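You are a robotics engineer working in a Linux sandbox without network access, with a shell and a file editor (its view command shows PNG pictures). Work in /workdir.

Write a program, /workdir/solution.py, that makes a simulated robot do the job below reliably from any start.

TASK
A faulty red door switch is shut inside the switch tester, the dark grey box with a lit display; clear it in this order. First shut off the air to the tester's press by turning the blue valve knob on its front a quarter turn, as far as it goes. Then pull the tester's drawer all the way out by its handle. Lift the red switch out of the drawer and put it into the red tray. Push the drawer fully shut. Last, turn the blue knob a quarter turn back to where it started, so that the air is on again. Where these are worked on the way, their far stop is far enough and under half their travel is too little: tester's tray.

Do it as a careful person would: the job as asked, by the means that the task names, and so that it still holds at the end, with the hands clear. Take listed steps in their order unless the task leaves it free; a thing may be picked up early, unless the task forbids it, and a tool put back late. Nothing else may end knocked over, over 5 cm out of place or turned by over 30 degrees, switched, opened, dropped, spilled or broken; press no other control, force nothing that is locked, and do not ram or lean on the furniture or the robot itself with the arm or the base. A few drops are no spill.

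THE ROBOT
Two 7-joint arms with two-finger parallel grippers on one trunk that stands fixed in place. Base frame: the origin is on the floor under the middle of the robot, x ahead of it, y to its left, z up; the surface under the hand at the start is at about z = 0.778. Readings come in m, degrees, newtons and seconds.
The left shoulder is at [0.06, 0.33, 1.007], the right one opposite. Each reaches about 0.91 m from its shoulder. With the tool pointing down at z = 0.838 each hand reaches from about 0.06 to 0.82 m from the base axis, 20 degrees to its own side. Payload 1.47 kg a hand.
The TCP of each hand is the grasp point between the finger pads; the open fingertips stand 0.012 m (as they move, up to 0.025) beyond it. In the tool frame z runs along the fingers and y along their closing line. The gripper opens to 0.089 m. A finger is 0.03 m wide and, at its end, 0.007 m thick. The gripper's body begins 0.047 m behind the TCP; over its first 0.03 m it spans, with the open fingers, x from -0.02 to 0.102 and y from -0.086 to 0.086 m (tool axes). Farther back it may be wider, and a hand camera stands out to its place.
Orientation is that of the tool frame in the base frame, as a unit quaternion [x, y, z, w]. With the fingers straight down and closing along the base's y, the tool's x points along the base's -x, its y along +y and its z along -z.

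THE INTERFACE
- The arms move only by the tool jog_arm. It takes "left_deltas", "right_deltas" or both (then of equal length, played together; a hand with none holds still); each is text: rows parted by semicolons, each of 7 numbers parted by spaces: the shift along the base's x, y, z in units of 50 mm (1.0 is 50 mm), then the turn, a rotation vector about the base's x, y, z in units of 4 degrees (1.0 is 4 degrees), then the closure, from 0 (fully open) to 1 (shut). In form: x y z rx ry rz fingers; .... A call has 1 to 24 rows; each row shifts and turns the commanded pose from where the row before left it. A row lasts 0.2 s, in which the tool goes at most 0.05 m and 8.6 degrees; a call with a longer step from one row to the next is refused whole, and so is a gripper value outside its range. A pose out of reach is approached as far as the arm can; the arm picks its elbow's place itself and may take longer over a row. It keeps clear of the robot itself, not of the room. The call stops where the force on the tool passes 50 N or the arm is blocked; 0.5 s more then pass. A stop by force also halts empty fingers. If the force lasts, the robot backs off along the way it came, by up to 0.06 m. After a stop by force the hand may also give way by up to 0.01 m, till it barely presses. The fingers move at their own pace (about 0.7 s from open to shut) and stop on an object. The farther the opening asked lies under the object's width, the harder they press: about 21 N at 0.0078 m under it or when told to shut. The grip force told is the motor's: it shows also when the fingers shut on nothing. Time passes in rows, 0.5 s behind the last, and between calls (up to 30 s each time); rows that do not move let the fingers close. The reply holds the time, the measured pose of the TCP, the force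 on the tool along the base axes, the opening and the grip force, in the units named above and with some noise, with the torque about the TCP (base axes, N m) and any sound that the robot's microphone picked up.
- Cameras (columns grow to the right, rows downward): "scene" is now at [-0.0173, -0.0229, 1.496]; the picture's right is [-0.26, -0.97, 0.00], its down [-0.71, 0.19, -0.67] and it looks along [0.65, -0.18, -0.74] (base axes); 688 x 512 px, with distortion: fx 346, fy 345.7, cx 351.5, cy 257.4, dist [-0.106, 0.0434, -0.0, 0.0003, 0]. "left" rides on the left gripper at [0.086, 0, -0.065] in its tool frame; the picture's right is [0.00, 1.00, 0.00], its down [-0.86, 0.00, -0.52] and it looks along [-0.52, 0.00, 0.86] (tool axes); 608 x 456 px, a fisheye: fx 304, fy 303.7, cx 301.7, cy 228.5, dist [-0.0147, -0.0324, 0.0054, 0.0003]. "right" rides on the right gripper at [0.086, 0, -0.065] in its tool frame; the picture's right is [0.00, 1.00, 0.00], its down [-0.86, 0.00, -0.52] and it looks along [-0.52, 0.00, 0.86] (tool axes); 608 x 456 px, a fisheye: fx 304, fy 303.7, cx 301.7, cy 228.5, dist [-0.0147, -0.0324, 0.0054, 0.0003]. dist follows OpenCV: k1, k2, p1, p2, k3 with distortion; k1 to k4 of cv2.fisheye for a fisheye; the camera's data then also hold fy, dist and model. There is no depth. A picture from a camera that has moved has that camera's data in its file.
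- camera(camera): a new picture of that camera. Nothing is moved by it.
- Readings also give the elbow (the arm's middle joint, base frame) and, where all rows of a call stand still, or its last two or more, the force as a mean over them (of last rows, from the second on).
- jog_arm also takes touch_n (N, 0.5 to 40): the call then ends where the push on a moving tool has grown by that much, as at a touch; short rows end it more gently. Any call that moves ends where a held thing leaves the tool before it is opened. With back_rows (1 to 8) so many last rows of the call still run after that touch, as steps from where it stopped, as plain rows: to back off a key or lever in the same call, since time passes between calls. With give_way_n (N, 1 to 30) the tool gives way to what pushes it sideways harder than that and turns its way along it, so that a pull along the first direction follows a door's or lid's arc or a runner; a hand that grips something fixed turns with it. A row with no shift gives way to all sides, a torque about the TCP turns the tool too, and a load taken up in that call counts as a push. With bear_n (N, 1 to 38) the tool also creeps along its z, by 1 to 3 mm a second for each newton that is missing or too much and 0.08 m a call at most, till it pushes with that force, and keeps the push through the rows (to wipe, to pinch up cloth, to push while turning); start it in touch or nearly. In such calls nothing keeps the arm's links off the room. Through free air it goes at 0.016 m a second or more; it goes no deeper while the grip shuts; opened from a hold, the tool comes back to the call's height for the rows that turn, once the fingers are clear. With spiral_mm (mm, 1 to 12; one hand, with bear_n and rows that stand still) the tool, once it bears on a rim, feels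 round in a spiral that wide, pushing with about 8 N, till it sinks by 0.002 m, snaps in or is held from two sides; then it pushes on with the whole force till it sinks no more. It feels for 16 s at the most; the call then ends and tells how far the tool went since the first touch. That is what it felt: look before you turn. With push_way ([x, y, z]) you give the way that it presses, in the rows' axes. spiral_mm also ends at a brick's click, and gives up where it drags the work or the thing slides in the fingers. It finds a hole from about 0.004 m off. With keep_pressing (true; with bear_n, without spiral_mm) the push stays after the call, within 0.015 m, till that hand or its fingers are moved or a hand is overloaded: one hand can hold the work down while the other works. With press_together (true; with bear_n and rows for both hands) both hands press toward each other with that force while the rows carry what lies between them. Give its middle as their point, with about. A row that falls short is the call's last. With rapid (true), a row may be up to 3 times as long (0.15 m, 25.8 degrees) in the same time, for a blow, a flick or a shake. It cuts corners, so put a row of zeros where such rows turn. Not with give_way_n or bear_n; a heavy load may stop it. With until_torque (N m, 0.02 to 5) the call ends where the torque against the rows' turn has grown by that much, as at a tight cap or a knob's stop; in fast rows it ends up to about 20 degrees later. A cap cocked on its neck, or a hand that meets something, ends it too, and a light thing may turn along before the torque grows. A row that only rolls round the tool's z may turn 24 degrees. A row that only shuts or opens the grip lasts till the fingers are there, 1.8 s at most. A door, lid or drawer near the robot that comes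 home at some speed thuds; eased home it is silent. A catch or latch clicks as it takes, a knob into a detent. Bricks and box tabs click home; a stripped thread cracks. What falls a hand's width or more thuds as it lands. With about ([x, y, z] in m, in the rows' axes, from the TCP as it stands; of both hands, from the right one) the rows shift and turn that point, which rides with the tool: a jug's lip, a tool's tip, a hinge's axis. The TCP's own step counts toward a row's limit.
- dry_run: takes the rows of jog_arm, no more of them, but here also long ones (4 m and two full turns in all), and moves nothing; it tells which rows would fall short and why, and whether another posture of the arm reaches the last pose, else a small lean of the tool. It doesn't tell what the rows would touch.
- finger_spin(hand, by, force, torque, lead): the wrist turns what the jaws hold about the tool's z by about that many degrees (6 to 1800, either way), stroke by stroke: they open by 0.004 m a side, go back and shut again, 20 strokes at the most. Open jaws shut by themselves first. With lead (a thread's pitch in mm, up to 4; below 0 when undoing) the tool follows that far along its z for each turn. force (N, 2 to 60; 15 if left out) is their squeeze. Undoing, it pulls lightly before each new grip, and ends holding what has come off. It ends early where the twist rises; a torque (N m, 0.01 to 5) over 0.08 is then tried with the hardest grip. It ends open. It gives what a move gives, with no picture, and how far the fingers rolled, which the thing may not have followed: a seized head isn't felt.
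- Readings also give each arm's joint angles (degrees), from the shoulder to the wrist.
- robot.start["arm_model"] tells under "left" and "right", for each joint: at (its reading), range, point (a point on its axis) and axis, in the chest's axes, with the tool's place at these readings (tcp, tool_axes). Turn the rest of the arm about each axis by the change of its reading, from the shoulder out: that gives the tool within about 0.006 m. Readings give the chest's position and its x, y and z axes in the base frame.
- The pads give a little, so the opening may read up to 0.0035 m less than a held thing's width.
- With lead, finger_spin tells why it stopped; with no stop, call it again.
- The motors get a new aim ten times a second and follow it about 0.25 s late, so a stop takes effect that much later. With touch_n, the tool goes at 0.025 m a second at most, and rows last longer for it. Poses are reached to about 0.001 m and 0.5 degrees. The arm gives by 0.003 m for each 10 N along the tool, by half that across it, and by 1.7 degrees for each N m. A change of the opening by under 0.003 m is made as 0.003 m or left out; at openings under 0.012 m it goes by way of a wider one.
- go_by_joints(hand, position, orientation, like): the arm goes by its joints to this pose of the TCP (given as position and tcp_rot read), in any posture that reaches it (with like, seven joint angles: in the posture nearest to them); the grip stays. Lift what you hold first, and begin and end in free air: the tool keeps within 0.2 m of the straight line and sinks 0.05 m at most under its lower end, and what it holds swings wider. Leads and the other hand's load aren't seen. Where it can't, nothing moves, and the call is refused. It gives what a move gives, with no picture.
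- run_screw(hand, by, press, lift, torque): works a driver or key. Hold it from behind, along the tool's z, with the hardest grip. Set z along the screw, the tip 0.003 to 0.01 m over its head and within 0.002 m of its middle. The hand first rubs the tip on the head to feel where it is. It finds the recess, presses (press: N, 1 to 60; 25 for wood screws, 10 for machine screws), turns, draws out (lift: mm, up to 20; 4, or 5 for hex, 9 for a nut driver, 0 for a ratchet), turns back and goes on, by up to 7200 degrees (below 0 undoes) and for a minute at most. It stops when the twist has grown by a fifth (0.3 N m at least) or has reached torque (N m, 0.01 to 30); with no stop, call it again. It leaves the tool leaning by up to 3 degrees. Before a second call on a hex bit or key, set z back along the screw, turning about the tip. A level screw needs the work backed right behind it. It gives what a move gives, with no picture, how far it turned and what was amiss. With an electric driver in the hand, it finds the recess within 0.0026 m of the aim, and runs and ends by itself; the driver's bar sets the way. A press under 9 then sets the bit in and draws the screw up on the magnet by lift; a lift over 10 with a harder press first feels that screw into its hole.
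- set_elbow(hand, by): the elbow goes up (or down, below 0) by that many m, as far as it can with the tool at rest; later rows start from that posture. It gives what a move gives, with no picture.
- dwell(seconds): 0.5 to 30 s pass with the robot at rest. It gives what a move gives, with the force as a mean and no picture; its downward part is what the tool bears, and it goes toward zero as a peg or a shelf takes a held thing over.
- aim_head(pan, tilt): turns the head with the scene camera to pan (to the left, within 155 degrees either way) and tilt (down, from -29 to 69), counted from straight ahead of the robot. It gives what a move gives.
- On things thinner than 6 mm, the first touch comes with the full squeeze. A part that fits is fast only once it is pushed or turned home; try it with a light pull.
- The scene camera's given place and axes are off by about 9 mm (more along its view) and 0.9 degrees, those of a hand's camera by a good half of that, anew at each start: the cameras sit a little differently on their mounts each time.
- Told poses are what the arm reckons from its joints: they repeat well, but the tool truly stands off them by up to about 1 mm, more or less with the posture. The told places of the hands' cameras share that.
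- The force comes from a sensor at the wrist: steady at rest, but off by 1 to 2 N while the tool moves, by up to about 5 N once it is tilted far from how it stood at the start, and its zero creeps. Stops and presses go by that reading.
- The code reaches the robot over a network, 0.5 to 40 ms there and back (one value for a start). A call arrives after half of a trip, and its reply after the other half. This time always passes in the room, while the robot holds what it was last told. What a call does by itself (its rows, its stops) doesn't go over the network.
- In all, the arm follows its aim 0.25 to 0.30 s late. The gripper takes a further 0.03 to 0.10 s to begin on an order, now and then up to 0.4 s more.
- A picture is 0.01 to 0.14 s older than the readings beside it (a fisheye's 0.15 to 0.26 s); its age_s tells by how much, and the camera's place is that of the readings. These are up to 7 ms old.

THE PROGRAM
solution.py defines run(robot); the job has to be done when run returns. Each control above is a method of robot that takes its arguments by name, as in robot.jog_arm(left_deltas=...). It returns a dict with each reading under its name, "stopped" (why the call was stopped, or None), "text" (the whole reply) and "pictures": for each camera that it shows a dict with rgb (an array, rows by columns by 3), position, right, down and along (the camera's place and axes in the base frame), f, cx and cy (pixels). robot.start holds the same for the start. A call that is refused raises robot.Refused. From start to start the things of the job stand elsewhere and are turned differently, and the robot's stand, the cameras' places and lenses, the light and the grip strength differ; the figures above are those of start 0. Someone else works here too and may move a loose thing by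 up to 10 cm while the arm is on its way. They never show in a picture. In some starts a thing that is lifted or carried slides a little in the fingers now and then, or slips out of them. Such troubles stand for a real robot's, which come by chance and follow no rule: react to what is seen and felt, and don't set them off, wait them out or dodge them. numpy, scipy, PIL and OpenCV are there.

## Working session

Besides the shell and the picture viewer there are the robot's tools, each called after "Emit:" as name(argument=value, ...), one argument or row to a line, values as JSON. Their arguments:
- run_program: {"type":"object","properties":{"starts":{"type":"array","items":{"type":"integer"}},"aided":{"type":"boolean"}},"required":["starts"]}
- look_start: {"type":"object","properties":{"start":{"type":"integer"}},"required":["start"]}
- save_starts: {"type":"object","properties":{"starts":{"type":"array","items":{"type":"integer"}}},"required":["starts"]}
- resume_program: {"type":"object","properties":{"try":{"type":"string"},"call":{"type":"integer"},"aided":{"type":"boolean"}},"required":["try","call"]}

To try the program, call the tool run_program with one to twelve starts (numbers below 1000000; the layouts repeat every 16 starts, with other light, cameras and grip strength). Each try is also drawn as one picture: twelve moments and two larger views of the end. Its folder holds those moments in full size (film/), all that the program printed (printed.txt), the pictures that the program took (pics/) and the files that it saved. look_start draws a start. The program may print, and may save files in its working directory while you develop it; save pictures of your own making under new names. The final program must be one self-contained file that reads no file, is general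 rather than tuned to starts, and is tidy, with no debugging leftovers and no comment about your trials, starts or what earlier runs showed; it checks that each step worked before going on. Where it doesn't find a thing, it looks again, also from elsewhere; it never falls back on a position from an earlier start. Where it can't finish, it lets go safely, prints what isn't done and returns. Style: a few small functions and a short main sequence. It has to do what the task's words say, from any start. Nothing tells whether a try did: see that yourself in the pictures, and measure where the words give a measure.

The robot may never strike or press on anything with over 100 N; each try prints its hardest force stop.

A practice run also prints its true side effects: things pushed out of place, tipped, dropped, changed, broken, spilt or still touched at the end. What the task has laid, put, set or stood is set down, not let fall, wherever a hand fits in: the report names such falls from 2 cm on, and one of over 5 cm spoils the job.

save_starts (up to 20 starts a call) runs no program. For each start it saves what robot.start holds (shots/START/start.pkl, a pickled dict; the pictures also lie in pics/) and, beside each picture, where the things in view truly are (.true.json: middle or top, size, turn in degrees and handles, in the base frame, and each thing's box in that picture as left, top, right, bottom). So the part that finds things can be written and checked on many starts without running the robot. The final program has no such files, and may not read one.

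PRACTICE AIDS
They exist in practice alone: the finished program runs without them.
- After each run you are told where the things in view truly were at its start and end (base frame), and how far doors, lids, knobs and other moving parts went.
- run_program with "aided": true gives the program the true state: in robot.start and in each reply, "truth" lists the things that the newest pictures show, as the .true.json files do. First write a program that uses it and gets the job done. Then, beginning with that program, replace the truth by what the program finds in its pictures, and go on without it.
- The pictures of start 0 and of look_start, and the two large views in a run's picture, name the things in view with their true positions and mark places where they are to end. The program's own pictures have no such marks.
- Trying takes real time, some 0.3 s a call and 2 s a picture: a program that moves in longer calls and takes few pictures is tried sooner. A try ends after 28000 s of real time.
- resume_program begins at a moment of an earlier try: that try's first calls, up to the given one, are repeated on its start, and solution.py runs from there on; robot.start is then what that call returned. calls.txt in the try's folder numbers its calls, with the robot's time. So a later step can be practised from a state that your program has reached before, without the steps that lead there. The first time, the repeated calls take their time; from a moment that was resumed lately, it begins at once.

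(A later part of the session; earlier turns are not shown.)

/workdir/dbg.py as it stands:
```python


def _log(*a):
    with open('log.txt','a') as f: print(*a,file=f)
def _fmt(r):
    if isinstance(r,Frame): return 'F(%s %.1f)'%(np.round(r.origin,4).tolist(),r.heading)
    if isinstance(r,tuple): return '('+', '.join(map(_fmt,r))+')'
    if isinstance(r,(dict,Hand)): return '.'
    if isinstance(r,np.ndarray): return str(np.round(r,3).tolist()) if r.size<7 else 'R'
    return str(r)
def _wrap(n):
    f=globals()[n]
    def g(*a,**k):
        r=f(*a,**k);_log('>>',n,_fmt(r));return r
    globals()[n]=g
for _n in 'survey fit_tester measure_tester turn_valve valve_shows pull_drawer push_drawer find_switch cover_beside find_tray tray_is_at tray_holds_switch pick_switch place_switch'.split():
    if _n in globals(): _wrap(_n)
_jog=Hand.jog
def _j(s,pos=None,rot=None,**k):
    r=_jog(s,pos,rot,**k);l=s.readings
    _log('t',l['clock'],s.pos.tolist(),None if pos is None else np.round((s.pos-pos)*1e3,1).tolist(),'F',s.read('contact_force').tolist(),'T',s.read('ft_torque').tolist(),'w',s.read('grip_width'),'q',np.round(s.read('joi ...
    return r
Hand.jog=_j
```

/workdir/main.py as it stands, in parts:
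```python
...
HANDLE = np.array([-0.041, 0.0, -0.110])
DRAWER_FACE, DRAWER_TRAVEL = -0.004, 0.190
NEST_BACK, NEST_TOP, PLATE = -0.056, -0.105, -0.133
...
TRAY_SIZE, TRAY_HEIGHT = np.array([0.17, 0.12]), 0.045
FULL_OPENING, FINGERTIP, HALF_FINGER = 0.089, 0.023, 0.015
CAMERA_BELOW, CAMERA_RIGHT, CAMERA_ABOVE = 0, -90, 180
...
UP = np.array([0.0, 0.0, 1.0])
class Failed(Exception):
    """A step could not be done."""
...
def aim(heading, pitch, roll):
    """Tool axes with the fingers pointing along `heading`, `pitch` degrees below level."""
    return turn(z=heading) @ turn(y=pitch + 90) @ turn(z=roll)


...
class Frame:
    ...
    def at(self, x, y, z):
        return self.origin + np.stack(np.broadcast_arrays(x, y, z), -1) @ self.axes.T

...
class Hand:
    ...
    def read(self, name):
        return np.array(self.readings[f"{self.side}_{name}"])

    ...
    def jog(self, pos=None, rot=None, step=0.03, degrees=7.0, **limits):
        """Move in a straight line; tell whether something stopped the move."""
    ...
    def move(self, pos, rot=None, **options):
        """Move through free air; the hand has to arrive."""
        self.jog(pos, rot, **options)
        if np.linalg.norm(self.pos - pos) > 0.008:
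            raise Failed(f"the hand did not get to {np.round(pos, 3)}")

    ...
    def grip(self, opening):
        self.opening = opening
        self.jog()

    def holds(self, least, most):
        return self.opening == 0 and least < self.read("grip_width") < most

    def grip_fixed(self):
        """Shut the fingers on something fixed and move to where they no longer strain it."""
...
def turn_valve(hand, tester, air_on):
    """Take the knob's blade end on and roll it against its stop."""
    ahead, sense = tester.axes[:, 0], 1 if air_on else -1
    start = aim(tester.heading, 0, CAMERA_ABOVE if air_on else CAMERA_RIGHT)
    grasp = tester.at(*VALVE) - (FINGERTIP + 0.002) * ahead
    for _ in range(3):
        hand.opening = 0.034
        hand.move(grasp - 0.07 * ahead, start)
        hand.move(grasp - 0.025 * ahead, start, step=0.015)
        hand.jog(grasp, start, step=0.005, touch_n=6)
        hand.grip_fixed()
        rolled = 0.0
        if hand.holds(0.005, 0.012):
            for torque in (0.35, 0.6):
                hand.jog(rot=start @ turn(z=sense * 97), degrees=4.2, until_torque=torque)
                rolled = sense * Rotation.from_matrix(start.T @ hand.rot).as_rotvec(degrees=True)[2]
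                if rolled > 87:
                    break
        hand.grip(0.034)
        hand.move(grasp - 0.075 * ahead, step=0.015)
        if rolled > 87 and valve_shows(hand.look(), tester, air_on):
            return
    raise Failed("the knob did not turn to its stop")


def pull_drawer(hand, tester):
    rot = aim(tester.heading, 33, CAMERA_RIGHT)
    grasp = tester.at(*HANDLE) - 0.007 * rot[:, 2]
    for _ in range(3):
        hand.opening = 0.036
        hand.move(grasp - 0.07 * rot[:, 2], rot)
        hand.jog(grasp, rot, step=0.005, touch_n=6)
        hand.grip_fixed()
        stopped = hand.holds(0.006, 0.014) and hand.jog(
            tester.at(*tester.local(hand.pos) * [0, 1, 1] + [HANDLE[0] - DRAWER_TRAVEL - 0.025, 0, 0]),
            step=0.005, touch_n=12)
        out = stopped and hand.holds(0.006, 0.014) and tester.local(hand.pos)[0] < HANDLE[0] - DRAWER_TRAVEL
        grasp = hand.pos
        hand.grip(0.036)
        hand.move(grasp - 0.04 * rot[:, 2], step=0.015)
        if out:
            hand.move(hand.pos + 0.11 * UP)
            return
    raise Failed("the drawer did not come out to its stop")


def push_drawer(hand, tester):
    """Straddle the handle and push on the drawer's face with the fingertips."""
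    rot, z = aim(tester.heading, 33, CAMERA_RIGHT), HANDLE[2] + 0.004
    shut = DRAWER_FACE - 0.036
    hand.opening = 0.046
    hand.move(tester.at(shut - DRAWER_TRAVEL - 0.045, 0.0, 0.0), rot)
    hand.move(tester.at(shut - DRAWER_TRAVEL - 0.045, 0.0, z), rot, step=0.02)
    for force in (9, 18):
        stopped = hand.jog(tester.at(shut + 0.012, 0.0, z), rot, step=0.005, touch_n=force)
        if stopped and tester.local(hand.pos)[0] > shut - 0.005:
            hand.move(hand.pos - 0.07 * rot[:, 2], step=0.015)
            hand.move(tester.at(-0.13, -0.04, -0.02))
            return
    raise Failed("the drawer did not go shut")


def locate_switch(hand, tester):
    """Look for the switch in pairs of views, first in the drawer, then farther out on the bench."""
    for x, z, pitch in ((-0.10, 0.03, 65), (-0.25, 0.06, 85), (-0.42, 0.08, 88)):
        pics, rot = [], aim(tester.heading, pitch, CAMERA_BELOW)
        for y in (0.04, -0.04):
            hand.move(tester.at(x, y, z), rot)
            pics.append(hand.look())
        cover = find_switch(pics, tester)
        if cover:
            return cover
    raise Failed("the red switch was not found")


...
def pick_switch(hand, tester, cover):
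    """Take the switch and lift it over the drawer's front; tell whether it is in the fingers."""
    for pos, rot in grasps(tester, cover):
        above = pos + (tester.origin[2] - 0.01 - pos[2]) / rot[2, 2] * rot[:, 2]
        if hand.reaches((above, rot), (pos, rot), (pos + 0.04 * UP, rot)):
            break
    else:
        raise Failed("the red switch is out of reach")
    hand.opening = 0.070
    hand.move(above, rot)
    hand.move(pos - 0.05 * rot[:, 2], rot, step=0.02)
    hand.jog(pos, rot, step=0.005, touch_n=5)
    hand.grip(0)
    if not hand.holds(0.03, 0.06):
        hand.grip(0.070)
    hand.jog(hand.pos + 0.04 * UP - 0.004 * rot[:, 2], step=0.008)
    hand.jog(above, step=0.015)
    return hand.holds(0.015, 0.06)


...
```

Emit:
run_program(
  starts=[0,4,12],
)

```text
start 0: the program ran to its end; ended at 134 s after 76 calls; force stops 0; side effects: none; picture: runs/007_start0/film.png
truly, at the start (base frame, m): tester's air valve middle [0.758, -0.355, 0.968], turned to 90.0 degrees (shut 0.0, open 90.0); tester's tray middle [0.853, -0.252, 0.837], slid to 0.0 (shut 0.0, open 0.19); red reject tray middle [0.304, -0.104, 0.8], turned 77.0 degrees; rubber cover middle [0.564, -0.149, 0.791], turned -90.0 degrees; covered door switch middle [0.581, -0.149, 0.791], turned -90.0 degrees; bare door switch middle [0.554, 0.132, 0.798], turned -52.0 degrees; bare door switch middle [0.599, 0.058, 0.788], turned -33.0 degrees; bare door switch middle [0.598, 0.099, 0.805], turned -63.0 degrees; bare door switch middle [0.627, 0.1, 0.821], turned 91.0 degrees; bare door switch middle [0.621, 0.122, 0.832], turned 157.0 degrees; bare door switch middle [0.622, 0.113, 0.811], turned -64.0 degrees; bare door switch middle [0.575, 0.149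, 0.788], turned 169.0 degrees; rubber cover middle [0.609, -0.157, 0.791], turned -90.0 degrees; bare door switch middle [0.642, 0.066, 0.803], turned 83.0 degrees; bare door switch middle [0.606, 0.103, 0.788], turned 91.0 degrees; covered door switch middle [0.626, -0.157, 0.791], turned -90.0 degrees
truly, at the end (base frame, m): tester's air valve middle [0.758, -0.355, 0.968], turned to -0.0 degrees (shut 0.0, open 90.0); tester's tray middle [0.853, -0.252, 0.837], slid to -0.0 (shut 0.0, open 0.19); red master switch middle [0.306, -0.104, 0.791], turned -89.0 degrees; red reject tray middle [0.305, -0.104, 0.8], turned 77.0 degrees; count reset button middle [0.765, -0.285, 0.968], slid to -0.0 (shut 0.0, open 0.004); start button middle [0.765, -0.215, 0.968], slid to -0.0 (shut 0.0, open 0.004); tester's power switch middle [0.758, -0.145, 0.968], turned to 90.0 degrees (shut 0.0, open 90.0); covered door switch middle [0.626, -0.157, 0.791], turned -90.0 degrees; rubber cover middle [0.609, -0.157, 0.791], turned -90.0 degrees; covered door switch middle [0.581, -0.149, 0.791], turned -90.0 degrees; tester's ram middle [0.885, -0.25, 0.927], slid to -0.0 (shut 0.0, open 0.027); rubber cover middle [0.564, -0.149, 0.791], turned -90.0 degrees; cover's boot middle [0.554, -0.135, 0.791], slid to 0.0 (shut 0.0, open 0.004); green OK tray middle [0.58, -0.415, 0.802], turned -90.0 degrees; bare door switch middle [0.725, -0.049, 0.801], turned -74.0 degrees; bare door switch middle [0.842, -0.091, 0.813], turned -23.0 degrees
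truly, parts that move: tester's air valve turns from 0 (shut) to 90 (open) degrees: 90 at the start, -0 to 90 on the way, -0 at the end; tester's tray slides from 0 (shut) to 190 (open) mm: 0 at the start, 0 to 190 on the way, -0 at the end; count reset button slides from 0 (shut) to 4 (open) mm: -0 at the start, -0 to -0 on the way, -0 at the end; start button slides from 0 (shut) to 4 (open) mm: -0 at the start, -0 to -0 on the way, -0 at the end; tester's power switch turns from 0 (shut) to 90 (open) degrees: 90 at the start, 90 to 90 on the way, 90 at the end; cover's boot slides from 0 (shut) to 4 (open) mm: 0 at the start, 0 to 0 on the way, 0 at the end; switch plunger slides from 0 (shut) to 8 (open) mm: 0 at the start, 0 to 0.1 on the way, 0 at the end; tester's ram slides from 0 (shut) to 27 (open) mm: -0 at the start, -0 to -0 on the way, -0 at the end
Stopped: the drawer did not go shut. Not done: push the drawer shut, turn the air on.

start 4: the program ran to its end; ended at 144 s after 88 calls; force stops 0; side effects: none; picture: runs/007_start4/film.png
truly, at the start (base frame, m): tester's air valve middle [0.908, 0.095, 0.968], turned to 90.0 degrees (shut 0.0, open 90.0); tester's tray middle [1.003, 0.197, 0.837], slid to 0.0 (shut 0.0, open 0.19); red reject tray middle [0.457, 0.169, 0.8], turned 41.0 degrees
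truly, at the end (base frame, m): tester's air valve middle [0.908, 0.095, 0.968], turned to 90.0 degrees (shut 0.0, open 90.0); tester's tray middle [1.003, 0.197, 0.837], slid to -0.0 (shut 0.0, open 0.19); red master switch middle [0.455, 0.171, 0.791], turned -118.0 degrees; red reject tray middle [0.458, 0.168, 0.8], turned 41.0 degrees; count reset button middle [0.915, 0.165, 0.968], slid to -0.0 (shut 0.0, open 0.004); start button middle [0.915, 0.235, 0.968], slid to -0.0 (shut 0.0, open 0.004); tester's power switch middle [0.908, 0.305, 0.968], turned to 90.0 degrees (shut 0.0, open 90.0); green OK tray middle [0.73, 0.035, 0.802], turned -90.0 degrees; rubber cover middle [0.714, 0.301, 0.791], turned -90.0 degrees; rubber cover middle [0.759, 0.293, 0.791], turned -90.0 degrees; covered door switch middle [0.731, 0.301, 0.791], turned -90.0 degrees; rubber cover middle [0.441, 0.179, 0.794], turned -118.0 degrees; bare door switch middle [0.875, 0.401, 0.801], turned -74.0 degrees; bare door switch middle [0.89, 0.426, 0.811], turned -67.0 degrees; bare door switch middle [0.908, 0.398, 0.788], turned 12.0 degrees; bare door switch middle [0.827, 0.461, 0.8], turned 40.0 degrees
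truly, parts that move: tester's air valve turns from 0 (shut) to 90 (open) degrees: 90 at the start, -0 to 90 on the way, 90 at the end; tester's tray slides from 0 (shut) to 190 (open) mm: 0 at the start, 0 to 190 on the way, -0 at the end; start button slides from 0 (shut) to 4 (open) mm: -0 at the start, -0 to -0 on the way, -0 at the end; count reset button slides from 0 (shut) to 4 (open) mm: -0 at the start, -0 to -0 on the way, -0 at the end; tester's power switch turns from 0 (shut) to 90 (open) degrees: 90 at the start, 90 to 90 on the way, 90 at the end; cover's boot slides from 0 (shut) to 4 (open) mm: 0 at the start, 0 to 0 on the way, 0 at the end; switch plunger slides from 0 (shut) to 8 (open) mm: 0 at the start, 0 to 0.1 on the way, 0.1 at the end; tester's ram slides from 0 (shut) to 27 (open) mm: -0 at the start, -0 to -0 on the way, -0 at the end

start 12: the program ran to its end; ended at 140 s after 86 calls; force stops 0; side effects: none; picture: runs/007_start12/film.png
truly, at the start (base frame, m): tester's air valve middle [0.758, 0.145, 0.968], turned to 90.0 degrees (shut 0.0, open 90.0); tester's tray middle [0.853, 0.247, 0.837], slid to 0.0 (shut 0.0, open 0.19); red reject tray middle [0.409, 0.416, 0.8], turned -80.0 degrees; tester's power switch middle [0.758, 0.355, 0.968], turned to 90.0 degrees (shut 0.0, open 90.0); bare door switch middle [0.621, 0.621, 0.832], turned 157.0 degrees; bare door switch middle [0.627, 0.6, 0.821], turned 91.0 degrees; bare door switch middle [0.555, 0.631, 0.798], turned -52.0 degrees; bare door switch middle [0.599, 0.558, 0.788], turned -33.0 degrees; bare door switch middle [0.598, 0.599, 0.805], turned -63.0 degrees; bare door switch middle [0.622, 0.613, 0.811], turned -64.0 degrees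; rubber cover middle [0.564, 0.351, 0.791], turned -90.0 degrees; bare door switch middle [0.685, 0.599, 0.839], turned 37.0 degrees; covered door switch middle [0.581, 0.351, 0.791], turned -90.0 degrees; bare door switch middle [0.642, 0.566, 0.803], turned 83.0 degrees; bare door switch middle [0.637, 0.638, 0.818], turned -88.0 degrees; bare door switch middle [0.575, 0.648, 0.788], turned 169.0 degrees
truly, at the end (base frame, m): tester's air valve middle [0.758, 0.145, 0.968], turned to 90.0 degrees (shut 0.0, open 90.0); tester's tray middle [0.853, 0.247, 0.837], slid to -0.0 (shut 0.0, open 0.19); red master switch middle [0.412, 0.415, 0.793], turned -89.0 degrees; red reject tray middle [0.41, 0.416, 0.8], turned -80.0 degrees; count reset button middle [0.765, 0.215, 0.968], slid to -0.0 (shut 0.0, open 0.004); start button middle [0.765, 0.285, 0.968], slid to -0.0 (shut 0.0, open 0.004); tester's power switch middle [0.758, 0.355, 0.968], turned to 90.0 degrees (shut 0.0, open 90.0); green OK tray middle [0.58, 0.085, 0.802], turned -90.0 degrees; rubber cover middle [0.564, 0.351, 0.791], turned -90.0 degrees; rubber cover middle [0.609, 0.343, 0.791], turned -90.0 degrees; covered door switch middle [0.581, 0.351, 0.791], turned -90.0 degrees; covered door switch middle [0.626, 0.343, 0.791], turned -90.0 degrees; rubber cover middle [0.395, 0.414, 0.793], turned -89.0 degrees; bare door switch middle [0.725, 0.451, 0.801], turned -74.0 degrees; bare door switch middle [0.74, 0.476, 0.811], turned -67.0 degrees; bare door switch middle [0.758, 0.448, 0.788], turned 12.0 degrees
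truly, parts that move: tester's air valve turns from 0 (shut) to 90 (open) degrees: 90 at the start, -0 to 90 on the way, 90 at the end; tester's tray slides from 0 (shut) to 190 (open) mm: 0 at the start, 0 to 190 on the way, -0 at the end; tester's power switch turns from 0 (shut) to 90 (open) degrees: 90 at the start, 90 to 90 on the way, 90 at the end; start button slides from 0 (shut) to 4 (open) mm: -0 at the start, -0 to -0 on the way, -0 at the end; count reset button slides from 0 (shut) to 4 (open) mm: -0 at the start, -0 to -0 on the way, -0 at the end; cover's boot slides from 0 (shut) to 4 (open) mm: 0 at the start, 0 to 0 on the way, 0 at the end; switch plunger slides from 0 (shut) to 8 (open) mm: 0 at the start, 0 to 0.1 on the way, 0.1 at the end; tester's ram slides from 0 (shut) to 27 (open) mm: -0 at the start, -0 to -0 on the way, -0 at the end
```

```bash
cd /workdir; cat > lg.sh <<'E'
sed 's/ T \[[^]]*\]//; s/stopped in row/STOP/; s/the force on the tool changed.*/touch/; s/the torque grew.*/torque/; s/, /,/g' $1/log.txt | cut -c1-${2:-170}
E
sh lg.sh runs/007_start0; for i in 4 12; do sh lg.sh runs/007_start$i | grep -E 'STOP|measure_t|find_sw'; done
```

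```text
t 4.2 [0.2501,0.4495,1.1997] [0.1,-0.5,-0.3] F [-0.2,0.1,-0.4] w 0.0889 q [55,-61,-27,108,-29,126,-158]  
t 6.2 [0.2495,-0.4499,1.1996] [-0.5,0.1,-0.4] F [0.0,0.3,-0.3] w 0.0889 q [57,-62,-27,108,-30,127,-156]  
>> find_tray (F([0.2952,-0.1123,0.815] 77.6),True)
>> survey (.,F([0.775,-0.256,0.96] 0.0),F([0.2952,-0.1123,0.815] 77.6))
t 15.3 [0.5657,-0.2564,1.0208] [0.7,-0.4,0.8] F [-0.2,0.4,0.2] w 0.0889 q [22,1,-4,156,22,-54,-9]  
>> fit_tester (F([0.7671,-0.2473,0.9662] 0.3),[-0.0,-0.0,-0.0,-0.121,-0.362,0.341])
t 18.9 [0.607,-0.2487,0.9948] [-0.1,-0.6,-1.4] F [0.0,0.6,0.2] w 0.0889 q [24,1,-1,138,60,-22,-44]  
>> fit_tester (F([0.7701,-0.2469,0.9658] 0.5),[-0.0,-0.002,0.002,-0.167,-0.426,0.254])
t 24.6 [0.6304,-0.2771,0.9669] [0.0,1.1,1.1] F [0.4,0.6,0.4] w 0.0889 q [6,24,5,143,11,-68,86]  
>> fit_tester (F([0.771,-0.2512,0.9686] 0.5),[0.005,-0.003,0.001,0.056,-0.484,0.234])
t 27.4 [0.6624,-0.3577,0.9679] [0.4,-0.5,-0.7] F [0.1,0.3,0.1] w 0.0889 q [-5,36,-1,133,-6,-79,91]  
>> fit_tester (F([0.7705,-0.251,0.9688] 0.3),[0.005,-0.003,0.001,0.202,-0.537,0.288])
>> measure_tester F([0.7705,-0.251,0.9688] 0.3)
t 30.4 [0.6635,-0.3566,0.9689] [0.5,-0.1,0.1] F [-0.3,0.4,0.2] w 0.0339 q [-4,36,0,133,-5,-79,91]  
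t 31.6 [0.7075,-0.3559,0.9684] [-0.5,0.4,-0.4] F [0.5,1.0,0.1] w 0.0339 q [-4,40,0,123,-4,-73,91]  
t 33.4 [0.7335,-0.3558,0.9694] [0.5,0.4,0.6] F [-0.3,0.6,0.0] w 0.0339 q [-3,42,-1,117,-4,-70,92]  
t 35.4 [0.7336,-0.3561,0.968] None F [0.2,0.8,-3.7] w 0.008 q [-3,42,-1,118,-4,-69,92]  
t 36.2 [0.7336,-0.3561,0.968] None F [-0.1,0.8,-6.5] w 0.008 q [-3,42,-1,118,-4,-69,92]  
t 36.9 [0.7336,-0.3561,0.968] [0.0,0.0,1.0] F [-0.8,1.1,-3.6] w 0.008 q [-3,42,-1,118,-4,-69,92]  
t 42.3 [0.7337,-0.3554,0.9689] None F [-0.5,0.9,0.0] w 0.008 q [19,47,-29,117,-2,-70,22] STOP 24 (right hand): torque
t 44.3 [0.7334,-0.3554,0.9675] None F [-0.2,0.3,-0.2] w 0.0339 q [19,47,-29,117,-2,-70,21]  
t 46.1 [0.6575,-0.3562,0.9688] [-0.5,0.4,-0.0] F [0.1,0.5,0.0] w 0.0339 q [21,40,-30,134,-3,-80,19]  
>> valve_shows True
>> turn_valve None
t 50.8 [0.6648,-0.2521,0.9005] [-0.1,-0.6,-0.2] F [0.2,0.2,-0.2] w 0.0367 q [13,23,2,134,21,-35,79]  
t 54.1 [0.7232,-0.25,0.8618] [-0.4,1.2,-0.8] F [0.2,0.5,0.0] w 0.0367 q [13,36,-1,120,18,-34,82]  
t 55.3 [0.7233,-0.25,0.862] None F [0.7,1.1,0.5] w 0.0095 q [13,36,-1,120,18,-34,82]  
t 56.1 [0.7232,-0.25,0.862] None F [0.1,0.9,0.7] w 0.0095 q [13,36,-1,120,18,-34,82]  
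t 65.3 [0.5333,-0.25,0.8624] [18.8,1.1,0.4] F [0.1,0.6,0.6] w 0.0095 q [15,18,5,158,22,-54,86] STOP 16 (right hand): touch
t 66.2 [0.5332,-0.2505,0.8622] None F [-0.1,0.5,0.2] w 0.0364 q [14,18,5,158,21,-54,87]  
t 67.4 [0.499,-0.2496,0.8837] [-0.8,0.6,-0.5] F [-0.3,0.2,0.3] w 0.0364 q [16,9,7,165,25,-53,86]  
t 69.0 [0.4994,-0.2498,0.9942] [0.4,-0.2,0.5] F [0.0,0.5,0.1] w 0.0364 q [13,-18,18,160,57,-25,58]  
>> pull_drawer None
t 75.8 [0.6699,-0.2111,0.9986] [-0.3,0.4,-0.2] F [0.0,0.1,0.2] w 0.0889 q [31,12,-21,106,0,37,-168]  
t 79.0 [0.6705,-0.2901,0.9987] [-0.2,1.4,-0.1] F [-0.1,0.1,-0.1] w 0.0889 q [11,10,-7,109,-1,36,-175]  
>> cover_beside (0.8098731,F([0.7303,-0.2511,0.8558] -8.0))
>> find_switch F([0.7303,-0.2511,0.8358] -8.0)
t 82.5 [0.6932,-0.2525,0.9589] [0.2,-1.2,0.1] F [0.0,0.2,0.1] w 0.07 q [13,18,-6,105,-2,34,-171]  
t 83.8 [0.7136,-0.2518,0.9118] [-0.4,-0.6,0.2] F [0.2,0.3,-0.1] w 0.07 q [12,24,-5,103,-2,29,-171]  
t 86.6 [0.7343,-0.2508,0.8657] [-0.0,0.3,-0.2] F [0.2,0.3,0.0] w 0.07 q [3,32,4,99,-11,26,-165]  
t 88.2 [0.7342,-0.2508,0.8658] None F [0.0,0.2,0.0] w 0.05 q [3,32,4,99,-11,26,-165]  
t 90.0 [0.7326,-0.2506,0.9098] [0.0,0.2,0.3] F [0.5,0.1,-0.4] w 0.05 q [2,28,6,97,-10,31,-166]  
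t 92.3 [0.6929,-0.2506,0.9581] [-0.1,0.7,-0.7] F [0.4,0.0,-0.5] w 0.05 q [2,18,7,105,-9,34,-166]  
>> pick_switch True
t 96.6 [0.2666,-0.1118,0.9499] [1.1,0.7,-0.9] F [0.3,0.0,-0.2] w 0.05 q [25,-41,23,154,11,59,-142]  
>> find_tray (F([0.296,-0.1045,0.8238] 76.7),True)
t 99.2 [0.2961,-0.1044,0.8836] [0.1,0.1,-0.2] F [0.1,0.2,-0.3] w 0.05 q [22,-28,25,158,9,43,-141]  
>> tray_is_at True
t 104.8 [0.2965,-0.1042,0.8158] [0.6,0.1,17.0] F [0.2,0.0,-0.2] w 0.05 q [19,-16,29,162,4,26,-136] STOP 20 (right hand): touch
t 105.8 [0.2966,-0.1042,0.8157] None F [0.1,0.2,-0.2] w 0.0661 q [19,-16,29,162,4,26,-136]  
t 107.4 [0.2964,-0.104,0.8857] [-0.2,0.2,0.0] F [0.2,0.0,-0.3] w 0.0661 q [24,-28,24,158,8,43,-140]  
>> place_switch F([0.296,-0.1045,0.8238] 76.7)
t 108.8 [0.2657,-0.1055,0.9599] [-0.6,-0.9,0.3] F [0.1,0.1,-0.5] w 0.0889 q [27,-41,22,152,10,60,-140]  
>> find_tray (F([0.2956,-0.1036,0.8238] 76.8),True)
>> tray_holds_switch True
t 116.8 [0.4966,-0.2522,0.9681] [1.1,0.2,-0.7] F [0.0,0.6,0.0] w 0.0455 q [22,-13,8,164,47,-32,66]  
t 118.6 [0.4949,-0.252,0.8629] [-0.6,0.4,0.1] F [-0.1,0.4,0.4] w 0.0455 q [21,15,2,165,22,-57,90]  
t 130.9 [0.7442,-0.2519,0.8644] [1.7,-0.8,1.6] F [-3.7,0.5,2.3] w 0.0483 q [14,38,-3,116,16,-31,83]  
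t 131.7 [0.7422,-0.2516,0.862] [-0.3,-0.5,-0.8] F [-3.7,-0.6,1.3] w 0.0479 q [14,38,-3,116,16,-30,83]  
t 132.4 [0.7421,-0.2516,0.862] None F [-3.5,-0.6,1.4] w 0.0479 q [14,38,-3,116,16,-30,83]  
t 134.4 [0.6934,-0.2514,0.8946] [1.4,0.6,-0.5] F [0.2,0.5,0.0] w 0.0458 q [15,27,-2,128,18,-32,82]  
>> measure_tester F([0.9202,0.2001,0.9684] 0.4)
t 36.5 [0.883,0.0951,0.9679] None F [0.1,0.5,-0.3] w 0.0081 q [39,90,-55,35,87,-21,-26] STOP 24 (left hand): torque
t 59.0 [0.6838,0.2002,0.8618] [19.6,1.3,-0.3] F [1.4,1.6,1.6] w 0.0096 q [62,48,-58,127,-17,-34,-35] STOP 16 (left hand): touch
>> find_switch F([0.8819,0.199,0.8354] -4.0)
t 96.0 [0.4512,0.173,0.8183] [0.4,-0.4,19.9] F [-0.1,-0.2,-0.1] w 0.0501 q [-64,22,83,143,-40,32,-159] STOP 19 (left hand): touch
t 122.0 [0.8852,0.2034,0.8655] [-7.0,3.5,3.1] F [-2.5,1.3,-1.3] w 0.0465 q [23,63,-21,71,12,-7,-79] STOP 2 (left hand): touch
t 138.6 [0.883,0.0951,0.968] None F [-1.5,0.0,-0.5] w 0.0081 q [46,90,-67,54,58,-20,-73] STOP 24 (left hand): torque
>> measure_tester F([0.7694,0.2492,0.9674] 0.2)
t 37.5 [0.7318,0.1444,0.9677] None F [-4.2,-1.1,2.7] w 0.0081 q [8,50,23,105,24,-72,-27] STOP 24 (left hand): torque
t 59.3 [0.5324,0.2489,0.8621] [19.0,0.8,0.0] F [-1.9,-1.4,2.7] w 0.0096 q [21,18,0,158,22,-54,-91] STOP 17 (left hand): touch
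>> find_switch F([0.7317,0.2496,0.8344] -8.0)
t 91.7 [0.4025,0.4152,0.8157] [0.6,0.2,18.3] F [-0.5,-0.1,0.5] w 0.0499 q [50,-23,-71,156,-41,30,-165] STOP 19 (left hand): touch
t 117.5 [0.734,0.2481,0.8655] [-7.4,-1.0,4.1] F [-5.3,-1.4,1.2] w 0.0465 q [2,38,15,116,30,-36,-116] STOP 2 (left hand): touch
t 134.6 [0.7323,0.1443,0.9671] None F [-4.3,-2.4,2.6] w 0.0081 q [18,48,9,106,26,-69,-108] STOP 24 (left hand): torque
```

```bash
cd /workdir; python3 - <<'E'
s=open('main.py').read()
a=s.index('def pull_drawer');b=s.index('def locate_switch')
s=s[:a]+'''def slide_drawer(hand, tester, out):
    """Take the handle and ease the drawer against its outer or its inner stop."""
    rot, ahead = aim(tester.heading, 33, CAMERA_RIGHT), tester.axes[:, 0]
    shut = tester.at(*HANDLE) - 0.007 * rot[:, 2]
    drawn, goal, way = (0.0, DRAWER_TRAVEL, -ahead) if out else (DRAWER_TRAVEL, 0.0, ahead)
    for _ in range(5):
        hand.opening = 0.036
        hand.move(shut - drawn * ahead - 0.045 * rot[:, 2], rot)
        hand.jog(shut - drawn * ahead, rot, step=0.005, touch_n=6)
        hand.grip_fixed()
        stopped = hand.holds(*HANDLE_WIDTH) and hand.jog(
            hand.pos + (abs(goal - drawn) + 0.02) * way, step=0.01, touch_n=12)
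        drawn = (shut - hand.pos) @ ahead
        done = stopped and hand.holds(*HANDLE_WIDTH) and abs(goal - drawn) < 0.004
        hand.grip(0.036)
        hand.move(hand.pos - 0.04 * rot[:, 2], step=0.015)
        if done:
            hand.move(hand.pos + 0.11 * UP)
            return
        drawn = max(drawn - 0.012, 0.0)
    raise Failed("the drawer did not get to its stop")


'''+s[b:]
s=s.replace("pull_drawer(hand, tester)","slide_drawer(hand, tester, out=True)").replace("push_drawer(hand, tester)","slide_drawer(hand, tester, out=False)")
s=s.replace("DRAWER_FACE, DRAWER_TRAVEL = -0.004, 0.190","DRAWER_TRAVEL = 0.190")
s=s.replace("FULL_OPENING, FINGERTIP,","BLADE_WIDTH, HANDLE_WIDTH, SWITCH_WIDTH = (0.005, 0.012), (0.006, 0.014), (0.015, 0.06)\nFULL_OPENING, FINGERTIP,")
s=s.replace("holds(0.005, 0.012)","holds(*BLADE_WIDTH)").replace("holds(0.015, 0.06)","holds(*SWITCH_WIDTH)")
open('main.py','w').write(s)
E
sed -i 's/pull_drawer push_drawer/slide_drawer/' dbg.py; cat main.py dbg.py > solution.py; python3 -c "import solution"
```

```text
(no output)
```

Emit:
run_program(
  starts=[16,17,18,19,21,22],
)

```text
start 16: the program ran to its end; ended at 148 s after 85 calls; force stops 0; side effects: none; picture: runs/008_start16/film.png
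truly, at the start (base frame, m): tester's air valve middle [0.758, -0.355, 0.968], turned to 90.0 degrees (shut 0.0, open 90.0); tester's tray middle [0.853, -0.253, 0.837], slid to 0.0 (shut 0.0, open 0.19); red reject tray middle [0.304, -0.104, 0.8], turned 77.0 degrees; green OK tray middle [0.58, -0.415, 0.802], turned -90.0 degrees; bare door switch middle [0.554, 0.131, 0.798], turned -52.0 degrees; rubber cover middle [0.564, -0.149, 0.791], turned -90.0 degrees; covered door switch middle [0.581, -0.149, 0.791], turned -90.0 degrees; bare door switch middle [0.599, 0.058, 0.788], turned -33.0 degrees; bare door switch middle [0.598, 0.099, 0.805], turned -63.0 degrees; bare door switch middle [0.621, 0.121, 0.832], turned 157.0 degrees; bare door switch middle [0.627, 0.1, 0.821], turned 91.0 degrees; bare door switch middle [0.622, 0.113, 0.811], turned -64.0 degrees; bare door switch middle [0.575, 0.148, 0.788], turned 169.0 degrees; bare door switch middle [0.642, 0.066, 0.803], turned 83.0 degrees; bare door switch middle [0.606, 0.103, 0.788], turned 91.0 degrees; bare door switch middle [0.606, 0.137, 0.787], turned -102.0 degrees
truly, at the end (base frame, m): tester's air valve middle [0.758, -0.355, 0.968], turned to 90.0 degrees (shut 0.0, open 90.0); tester's tray middle [0.853, -0.253, 0.837], slid to 0.0 (shut 0.0, open 0.19); red master switch middle [0.305, -0.103, 0.793], turned -89.0 degrees; red reject tray middle [0.305, -0.103, 0.8], turned 77.0 degrees; count reset button middle [0.765, -0.285, 0.968], slid to -0.0 (shut 0.0, open 0.004); start button middle [0.765, -0.215, 0.968], slid to -0.0 (shut 0.0, open 0.004); tester's power switch middle [0.758, -0.145, 0.968], turned to 90.0 degrees (shut 0.0, open 90.0); green OK tray middle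 [0.58, -0.415, 0.802], turned -90.0 degrees; rubber cover middle [0.564, -0.149, 0.791], turned -90.0 degrees; rubber cover middle [0.609, -0.157, 0.791], turned -90.0 degrees; covered door switch middle [0.581, -0.149, 0.791], turned -90.0 degrees; covered door switch middle [0.626, -0.157, 0.791], turned -90.0 degrees; cover's boot middle [0.599, -0.143, 0.791], slid to 0.0 (shut 0.0, open 0.004); cover's boot middle [0.554, -0.135, 0.791], slid to 0.0 (shut 0.0, open 0.004); bare door switch middle [0.725, -0.049, 0.801], turned -74.0 degrees; switch plunger middle [0.664, -0.004, 0.786], slid to 0.0001 (shut 0.0, open 0.008)
truly, parts that move: tester's air valve turns from 0 (shut) to 90 (open) degrees: 90 at the start, -0 to 90 on the way, 90 at the end; tester's tray slides from 0 (shut) to 190 (open) mm: 0 at the start, 0 to 189.5 on the way, 0 at the end; parts scale tare button slides from 0 (shut) to 2 (open) mm: -0 at the start, -0 to -0 on the way, -0 at the end; count reset button slides from 0 (shut) to 4 (open) mm: -0 at the start, -0 to -0 on the way, -0 at the end; start button slides from 0 (shut) to 4 (open) mm: -0 at the start, -0 to -0 on the way, -0 at the end; tester's power switch turns from 0 (shut) to 90 (open) degrees: 90 at the start, 90 to 90 on the way, 90 at the end; cover's boot slides from 0 (shut) to 4 (open) mm: 0 at the start, 0 to 0 on the way, 0 at the end; switch plunger slides from 0 (shut) to 8 (open) mm: 0 at the start, 0 to 0.1 on the way, 0.1 at the end

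start 17: the program ran to its end; ended at 144 s after 85 calls; force stops 0; side effects: none; picture: runs/008_start17/film.png
truly, at the start (base frame, m): tester's air valve middle [0.808, 0.095, 0.968], turned to 90.0 degrees (shut 0.0, open 90.0); tester's tray middle [0.903, 0.197, 0.837], slid to 0.0 (shut 0.0, open 0.19); red reject tray middle [0.43, 0.355, 0.8], turned -144.0 degrees; rubber cover middle [0.614, 0.301, 0.791], turned -90.0 degrees; covered door switch middle [0.631, 0.301, 0.791], turned -90.0 degrees; rubber cover middle [0.659, 0.293, 0.791], turned -90.0 degrees; covered door switch middle [0.676, 0.293, 0.791], turned -90.0 degrees; bare door switch middle [0.649, 0.508, 0.788], turned -33.0 degrees; bare door switch middle [0.605, 0.581, 0.798], turned -52.0 degrees; tester's power switch middle [0.808, 0.305, 0.968], turned to 90.0 degrees (shut 0.0, open 90.0)
truly, at the end (base frame, m): tester's air valve middle [0.808, 0.095, 0.968], turned to 90.0 degrees (shut 0.0, open 90.0); tester's tray middle [0.903, 0.197, 0.837], slid to -0.0 (shut 0.0, open 0.19); red master switch middle [0.434, 0.353, 0.791], turned -124.0 degrees; red reject tray middle [0.43, 0.355, 0.8], turned -144.0 degrees; count reset button middle [0.815, 0.165, 0.968], slid to -0.0 (shut 0.0, open 0.004); start button middle [0.815, 0.235, 0.968], slid to -0.0 (shut 0.0, open 0.004); tester's power switch middle [0.808, 0.305, 0.968], turned to 90.0 degrees (shut 0.0, open 90.0); green OK tray middle [0.63, 0.035, 0.802], turned -90.0 degrees; rubber cover middle [0.614, 0.301, 0.791], turned -90.0 degrees; rubber cover middle [0.659, 0.293, 0.791], turned -90.0 degrees; covered door switch middle [0.631, 0.301, 0.791], turned -90.0 degrees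; covered door switch middle [0.676, 0.293, 0.791], turned -90.0 degrees; rubber cover middle [0.42, 0.363, 0.794], turned -124.0 degrees; bare door switch middle [0.775, 0.401, 0.801], turned -74.0 degrees; bare door switch middle [0.79, 0.426, 0.811], turned -67.0 degrees; bare door switch middle [0.808, 0.398, 0.788], turned 12.0 degrees
truly, parts that move: tester's air valve turns from 0 (shut) to 90 (open) degrees: 90 at the start, -0 to 90 on the way, 90 at the end; tester's tray slides from 0 (shut) to 190 (open) mm: 0 at the start, 0 to 190 on the way, -0 at the end; tester's power switch turns from 0 (shut) to 90 (open) degrees: 90 at the start, 90 to 90 on the way, 90 at the end; start button slides from 0 (shut) to 4 (open) mm: -0 at the start, -0 to -0 on the way, -0 at the end; count reset button slides from 0 (shut) to 4 (open) mm: -0 at the start, -0 to -0 on the way, -0 at the end; cover's boot slides from 0 (shut) to 4 (open) mm: 0 at the start, 0 to 0 on the way, 0 at the end; switch plunger slides from 0 (shut) to 8 (open) mm: 0 at the start, 0 to 0.1 on the way, 0 at the end; tester's ram slides from 0 (shut) to 27 (open) mm: -0 at the start, -0 to -0 on the way, -0 at the end

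start 18: the program ran to its end; ended at 148 s after 86 calls; force stops 0; side effects: none; picture: runs/008_start18/film.png
truly, at the start (base frame, m): tester's air valve middle [0.758, 0.045, 0.968], turned to 90.0 degrees (shut 0.0, open 90.0); tester's tray middle [0.853, 0.147, 0.837], slid to 0.0 (shut 0.0, open 0.19); red reject tray middle [0.379, 0.155, 0.8], turned -160.0 degrees; rubber cover middle [0.564, 0.251, 0.791], turned -90.0 degrees; covered door switch middle [0.581, 0.251, 0.791], turned -90.0 degrees; tester's power switch middle [0.758, 0.255, 0.968], turned to 90.0 degrees (shut 0.0, open 90.0); rubber cover middle [0.609, 0.243, 0.791], turned -90.0 degrees; covered door switch middle [0.626, 0.243, 0.791], turned -90.0 degrees; start button middle [0.765, 0.185, 0.968], slid to -0.0 (shut 0.0, open 0.004); count reset button middle [0.765, 0.115, 0.968], slid to -0.0 (shut 0.0, open 0.004); bare door switch middle [0.599, 0.458, 0.788], turned -33.0 degrees; bare door switch middle [0.677, 0.411, 0.8], turned 40.0 degrees; bare door switch middle [0.642, 0.466, 0.803], turned 83.0 degrees; bare door switch middle [0.627, 0.5, 0.821], turned 91.0 degrees; bare door switch middle [0.663, 0.418, 0.791], turned -10.0 degrees; bare door switch middle [0.686, 0.457, 0.82], turned 35.0 degrees
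truly, at the end (base frame, m): tester's air valve middle [0.758, 0.045, 0.968], turned to 90.0 degrees (shut 0.0, open 90.0); tester's tray middle [0.853, 0.147, 0.837], slid to 0.0 (shut 0.0, open 0.19); red master switch middle [0.383, 0.151, 0.791], turned -139.0 degrees; red reject tray middle [0.379, 0.155, 0.8], turned -160.0 degrees; count reset button middle [0.765, 0.115, 0.968], slid to -0.0 (shut 0.0, open 0.004); start button middle [0.765, 0.185, 0.968], slid to -0.0 (shut 0.0, open 0.004); tester's power switch middle [0.758, 0.255, 0.968], turned to 90.0 degrees (shut 0.0, open 90.0); green OK tray middle [0.58, -0.015, 0.802], turned -90.0 degrees; rubber cover middle [0.609, 0.243, 0.791], turned -90.0 degrees; rubber cover middle [0.564, 0.251, 0.791], turned -90.0 degrees; covered door switch middle [0.581, 0.251, 0.791], turned -90.0 degrees; covered door switch middle [0.626, 0.243, 0.791], turned -90.0 degrees; rubber cover middle [0.372, 0.164, 0.794], turned -139.0 degrees; bare door switch middle [0.725, 0.351, 0.801], turned -74.0 degrees; bare door switch middle [0.758, 0.348, 0.788], turned 12.0 degrees; bare door switch middle [0.677, 0.411, 0.8], turned 40.0 degrees
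truly, parts that move: tester's air valve turns from 0 (shut) to 90 (open) degrees: 90 at the start, -0 to 90 on the way, 90 at the end; tester's tray slides from 0 (shut) to 190 (open) mm: 0 at the start, 0 to 190 on the way, 0 at the end; tester's power switch turns from 0 (shut) to 90 (open) degrees: 90 at the start, 90 to 90 on the way, 90 at the end; start button slides from 0 (shut) to 4 (open) mm: -0 at the start, -0 to -0 on the way, -0 at the end; count reset button slides from 0 (shut) to 4 (open) mm: -0 at the start, -0 to -0 on the way, -0 at the end; cover's boot slides from 0 (shut) to 4 (open) mm: 0 at the start, 0 to 0 on the way, 0 at the end; tester's ram slides from 0 (shut) to 27 (open) mm: -0 at the start, -0 to -0 on the way, -0 at the end; parts scale tare button slides from 0 (shut) to 2 (open) mm: -0 at the start, -0 to -0 on the way, -0 at the end

start 19: the program ran to its end; ended at 142 s after 85 calls; force stops 0; side effects: none; picture: runs/008_start19/film.png
truly, at the start (base frame, m): tester's air valve middle [0.808, 0.095, 0.968], turned to 90.0 degrees (shut 0.0, open 90.0); tester's tray middle [0.903, 0.197, 0.837], slid to 0.0 (shut 0.0, open 0.19); red reject tray middle [0.424, 0.307, 0.8], turned 121.0 degrees
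truly, at the end (base frame, m): tester's air valve middle [0.808, 0.095, 0.968], turned to 90.0 degrees (shut 0.0, open 90.0); tester's tray middle [0.903, 0.197, 0.837], slid to -0.0 (shut 0.0, open 0.19); red master switch middle [0.427, 0.306, 0.791], turned -78.0 degrees; red reject tray middle [0.425, 0.307, 0.8], turned 121.0 degrees; count reset button middle [0.815, 0.165, 0.968], slid to -0.0 (shut 0.0, open 0.004); start button middle [0.815, 0.235, 0.968], slid to -0.0 (shut 0.0, open 0.004); tester's power switch middle [0.808, 0.305, 0.968], turned to 90.0 degrees (shut 0.0, open 90.0); green OK tray middle [0.63, 0.035, 0.802], turned -90.0 degrees; rubber cover middle [0.659, 0.293, 0.791], turned -90.0 degrees; rubber cover middle [0.614, 0.301, 0.791], turned -90.0 degrees; covered door switch middle [0.631, 0.301, 0.791], turned -90.0 degrees; covered door switch middle [0.676, 0.293, 0.791], turned -90.0 degrees; rubber cover middle [0.411, 0.303, 0.794], turned -78.0 degrees; bare door switch middle [0.775, 0.401, 0.801], turned -74.0 degrees; bare door switch middle [0.79, 0.426, 0.811], turned -67.0 degrees; bare door switch middle [0.808, 0.398, 0.788], turned 12.0 degrees
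truly, parts that move: tester's air valve turns from 0 (shut) to 90 (open) degrees: 90 at the start, -0 to 90 on the way, 90 at the end; tester's tray slides from 0 (shut) to 190 (open) mm: 0 at the start, 0 to 190 on the way, -0 at the end; count reset button slides from 0 (shut) to 4 (open) mm: -0 at the start, -0 to -0 on the way, -0 at the end; start button slides from 0 (shut) to 4 (open) mm: -0 at the start, -0 to -0 on the way, -0 at the end; tester's power switch turns from 0 (shut) to 90 (open) degrees: 90 at the start, 90 to 90 on the way, 90 at the end; cover's boot slides from 0 (shut) to 4 (open) mm: 0 at the start, 0 to 0 on the way, 0 at the end; switch plunger slides from 0 (shut) to 8 (open) mm: 0 at the start, 0 to 0.1 on the way, 0.1 at the end; tester's ram slides from 0 (shut) to 27 (open) mm: -0 at the start, -0 to -0 on the way, -0 at the end

start 21: the program ran to its end; ended at 144 s after 87 calls; force stops 0; side effects: none; picture: runs/008_start21/film.png
truly, at the start (base frame, m): tester's air valve middle [0.758, 0.145, 0.968], turned to 90.0 degrees (shut 0.0, open 90.0); tester's tray middle [0.853, 0.247, 0.837], slid to 0.0 (shut 0.0, open 0.19); red reject tray middle [0.295, 0.225, 0.8], turned -138.0 degrees; green OK tray middle [0.58, 0.085, 0.802], turned -90.0 degrees; rubber cover middle [0.564, 0.351, 0.791], turned -90.0 degrees; covered door switch middle [0.581, 0.351, 0.791], turned -90.0 degrees
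truly, at the end (base frame, m): tester's air valve middle [0.758, 0.145, 0.968], turned to 90.0 degrees (shut 0.0, open 90.0); tester's tray middle [0.853, 0.247, 0.837], slid to 0.0 (shut 0.0, open 0.19); red master switch middle [0.298, 0.225, 0.793], turned -117.0 degrees; red reject tray middle [0.296, 0.225, 0.8], turned -138.0 degrees; count reset button middle [0.765, 0.215, 0.968], slid to -0.0 (shut 0.0, open 0.004); start button middle [0.765, 0.285, 0.968], slid to -0.0 (shut 0.0, open 0.004); tester's power switch middle [0.758, 0.355, 0.968], turned to 90.0 degrees (shut 0.0, open 90.0); green OK tray middle [0.58, 0.085, 0.802], turned -90.0 degrees; rubber cover middle [0.564, 0.351, 0.791], turned -90.0 degrees; rubber cover middle [0.609, 0.343, 0.791], turned -90.0 degrees; covered door switch middle [0.581, 0.351, 0.791], turned -90.0 degrees; covered door switch middle [0.626, 0.343, 0.791], turned -90.0 degrees; rubber cover middle [0.283, 0.232, 0.793], turned -117.0 degrees; bare door switch middle [0.725, 0.451, 0.801], turned -74.0 degrees; bare door switch middle [0.74, 0.476, 0.811], turned -67.0 degrees; bare door switch middle [0.758, 0.448, 0.788], turned 12.0 degrees
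truly, parts that move: tester's air valve turns from 0 (shut) to 90 (open) degrees: 90 at the start, -0 to 90 on the way, 90 at the end; tester's tray slides from 0 (shut) to 190 (open) mm: 0 at the start, 0 to 189.8 on the way, 0 at the end; start button slides from 0 (shut) to 4 (open) mm: -0 at the start, -0 to -0 on the way, -0 at the end; count reset button slides from 0 (shut) to 4 (open) mm: -0 at the start, -0 to -0 on the way, -0 at the end; tester's power switch turns from 0 (shut) to 90 (open) degrees: 90 at the start, 90 to 90 on the way, 90 at the end; cover's boot slides from 0 (shut) to 4 (open) mm: 0 at the start, 0 to 0 on the way, 0 at the end; switch plunger slides from 0 (shut) to 8 (open) mm: 0 at the start, 0 to 0.1 on the way, -0 at the end; tester's ram slides from 0 (shut) to 27 (open) mm: -0 at the start, -0 to -0 on the way, -0 at the end

start 22: the program ran to its end; ended at 140 s after 85 calls; force stops 0; side effects: none; picture: runs/008_start22/film.png
truly, at the start (base frame, m): tester's air valve middle [0.758, -0.355, 0.968], turned to 90.0 degrees (shut 0.0, open 90.0); tester's tray middle [0.853, -0.252, 0.837], slid to 0.0 (shut 0.0, open 0.19); red reject tray middle [0.382, -0.235, 0.8], turned -76.0 degrees; bare door switch middle [0.621, 0.122, 0.832], turned 157.0 degrees; bare door switch middle [0.627, 0.1, 0.821], turned 91.0 degrees; bare door switch middle [0.554, 0.132, 0.798], turned -52.0 degrees; bare door switch middle [0.598, 0.099, 0.805], turned -63.0 degrees; bare door switch middle [0.622, 0.113, 0.811], turned -64.0 degrees; bare door switch middle [0.599, 0.058, 0.788], turned -33.0 degrees; bare door switch middle [0.684, 0.099, 0.839], turned 37.0 degrees; bare door switch middle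 [0.642, 0.066, 0.803], turned 83.0 degrees; bare door switch middle [0.637, 0.138, 0.818], turned -88.0 degrees; bare door switch middle [0.575, 0.149, 0.788], turned 169.0 degrees; bare door switch middle [0.606, 0.103, 0.788], turned 91.0 degrees; bare door switch middle [0.606, 0.137, 0.787], turned -102.0 degrees; bare door switch middle [0.676, 0.116, 0.821], turned 62.0 degrees
truly, at the end (base frame, m): tester's air valve middle [0.758, -0.355, 0.968], turned to 90.0 degrees (shut 0.0, open 90.0); tester's tray middle [0.853, -0.252, 0.837], slid to -0.0 (shut 0.0, open 0.19); red master switch middle [0.38, -0.235, 0.793], turned -89.0 degrees; red reject tray middle [0.382, -0.235, 0.8], turned -76.0 degrees; count reset button middle [0.765, -0.285, 0.968], slid to -0.0 (shut 0.0, open 0.004); start button middle [0.765, -0.215, 0.968], slid to -0.0 (shut 0.0, open 0.004); tester's power switch middle [0.758, -0.145, 0.968], turned to 90.0 degrees (shut 0.0, open 90.0); green OK tray middle [0.58, -0.415, 0.802], turned -90.0 degrees; rubber cover middle [0.564, -0.149, 0.791], turned -90.0 degrees; rubber cover middle [0.609, -0.157, 0.791], turned -90.0 degrees; covered door switch middle [0.581, -0.149, 0.791], turned -90.0 degrees; covered door switch middle [0.626, -0.157, 0.791], turned -90.0 degrees; cover's boot middle [0.599, -0.143, 0.791], slid to 0.0 (shut 0.0, open 0.004); cover's boot middle [0.554, -0.135, 0.791], slid to 0.0 (shut 0.0, open 0.004); rubber cover middle [0.363, -0.235, 0.793], turned -89.0 degrees; bare door switch middle [0.725, -0.049, 0.801], turned -74.0 degrees
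truly, parts that move: tester's air valve turns from 0 (shut) to 90 (open) degrees: 90 at the start, -0 to 90 on the way, 90 at the end; tester's tray slides from 0 (shut) to 190 (open) mm: 0 at the start, 0 to 190 on the way, -0 at the end; count reset button slides from 0 (shut) to 4 (open) mm: -0 at the start, -0 to -0 on the way, -0 at the end; start button slides from 0 (shut) to 4 (open) mm: -0 at the start, -0 to -0 on the way, -0 at the end; tester's power switch turns from 0 (shut) to 90 (open) degrees: 90 at the start, 90 to 90 on the way, 90 at the end; cover's boot slides from 0 (shut) to 4 (open) mm: 0 at the start, 0 to 0 on the way, 0 at the end; switch plunger slides from 0 (shut) to 8 (open) mm: 0 at the start, 0 to 0.1 on the way, -0 at the end; tester's ram slides from 0 (shut) to 27 (open) mm: -0 at the start, -0 to -0 on the way, -0 at the end
```

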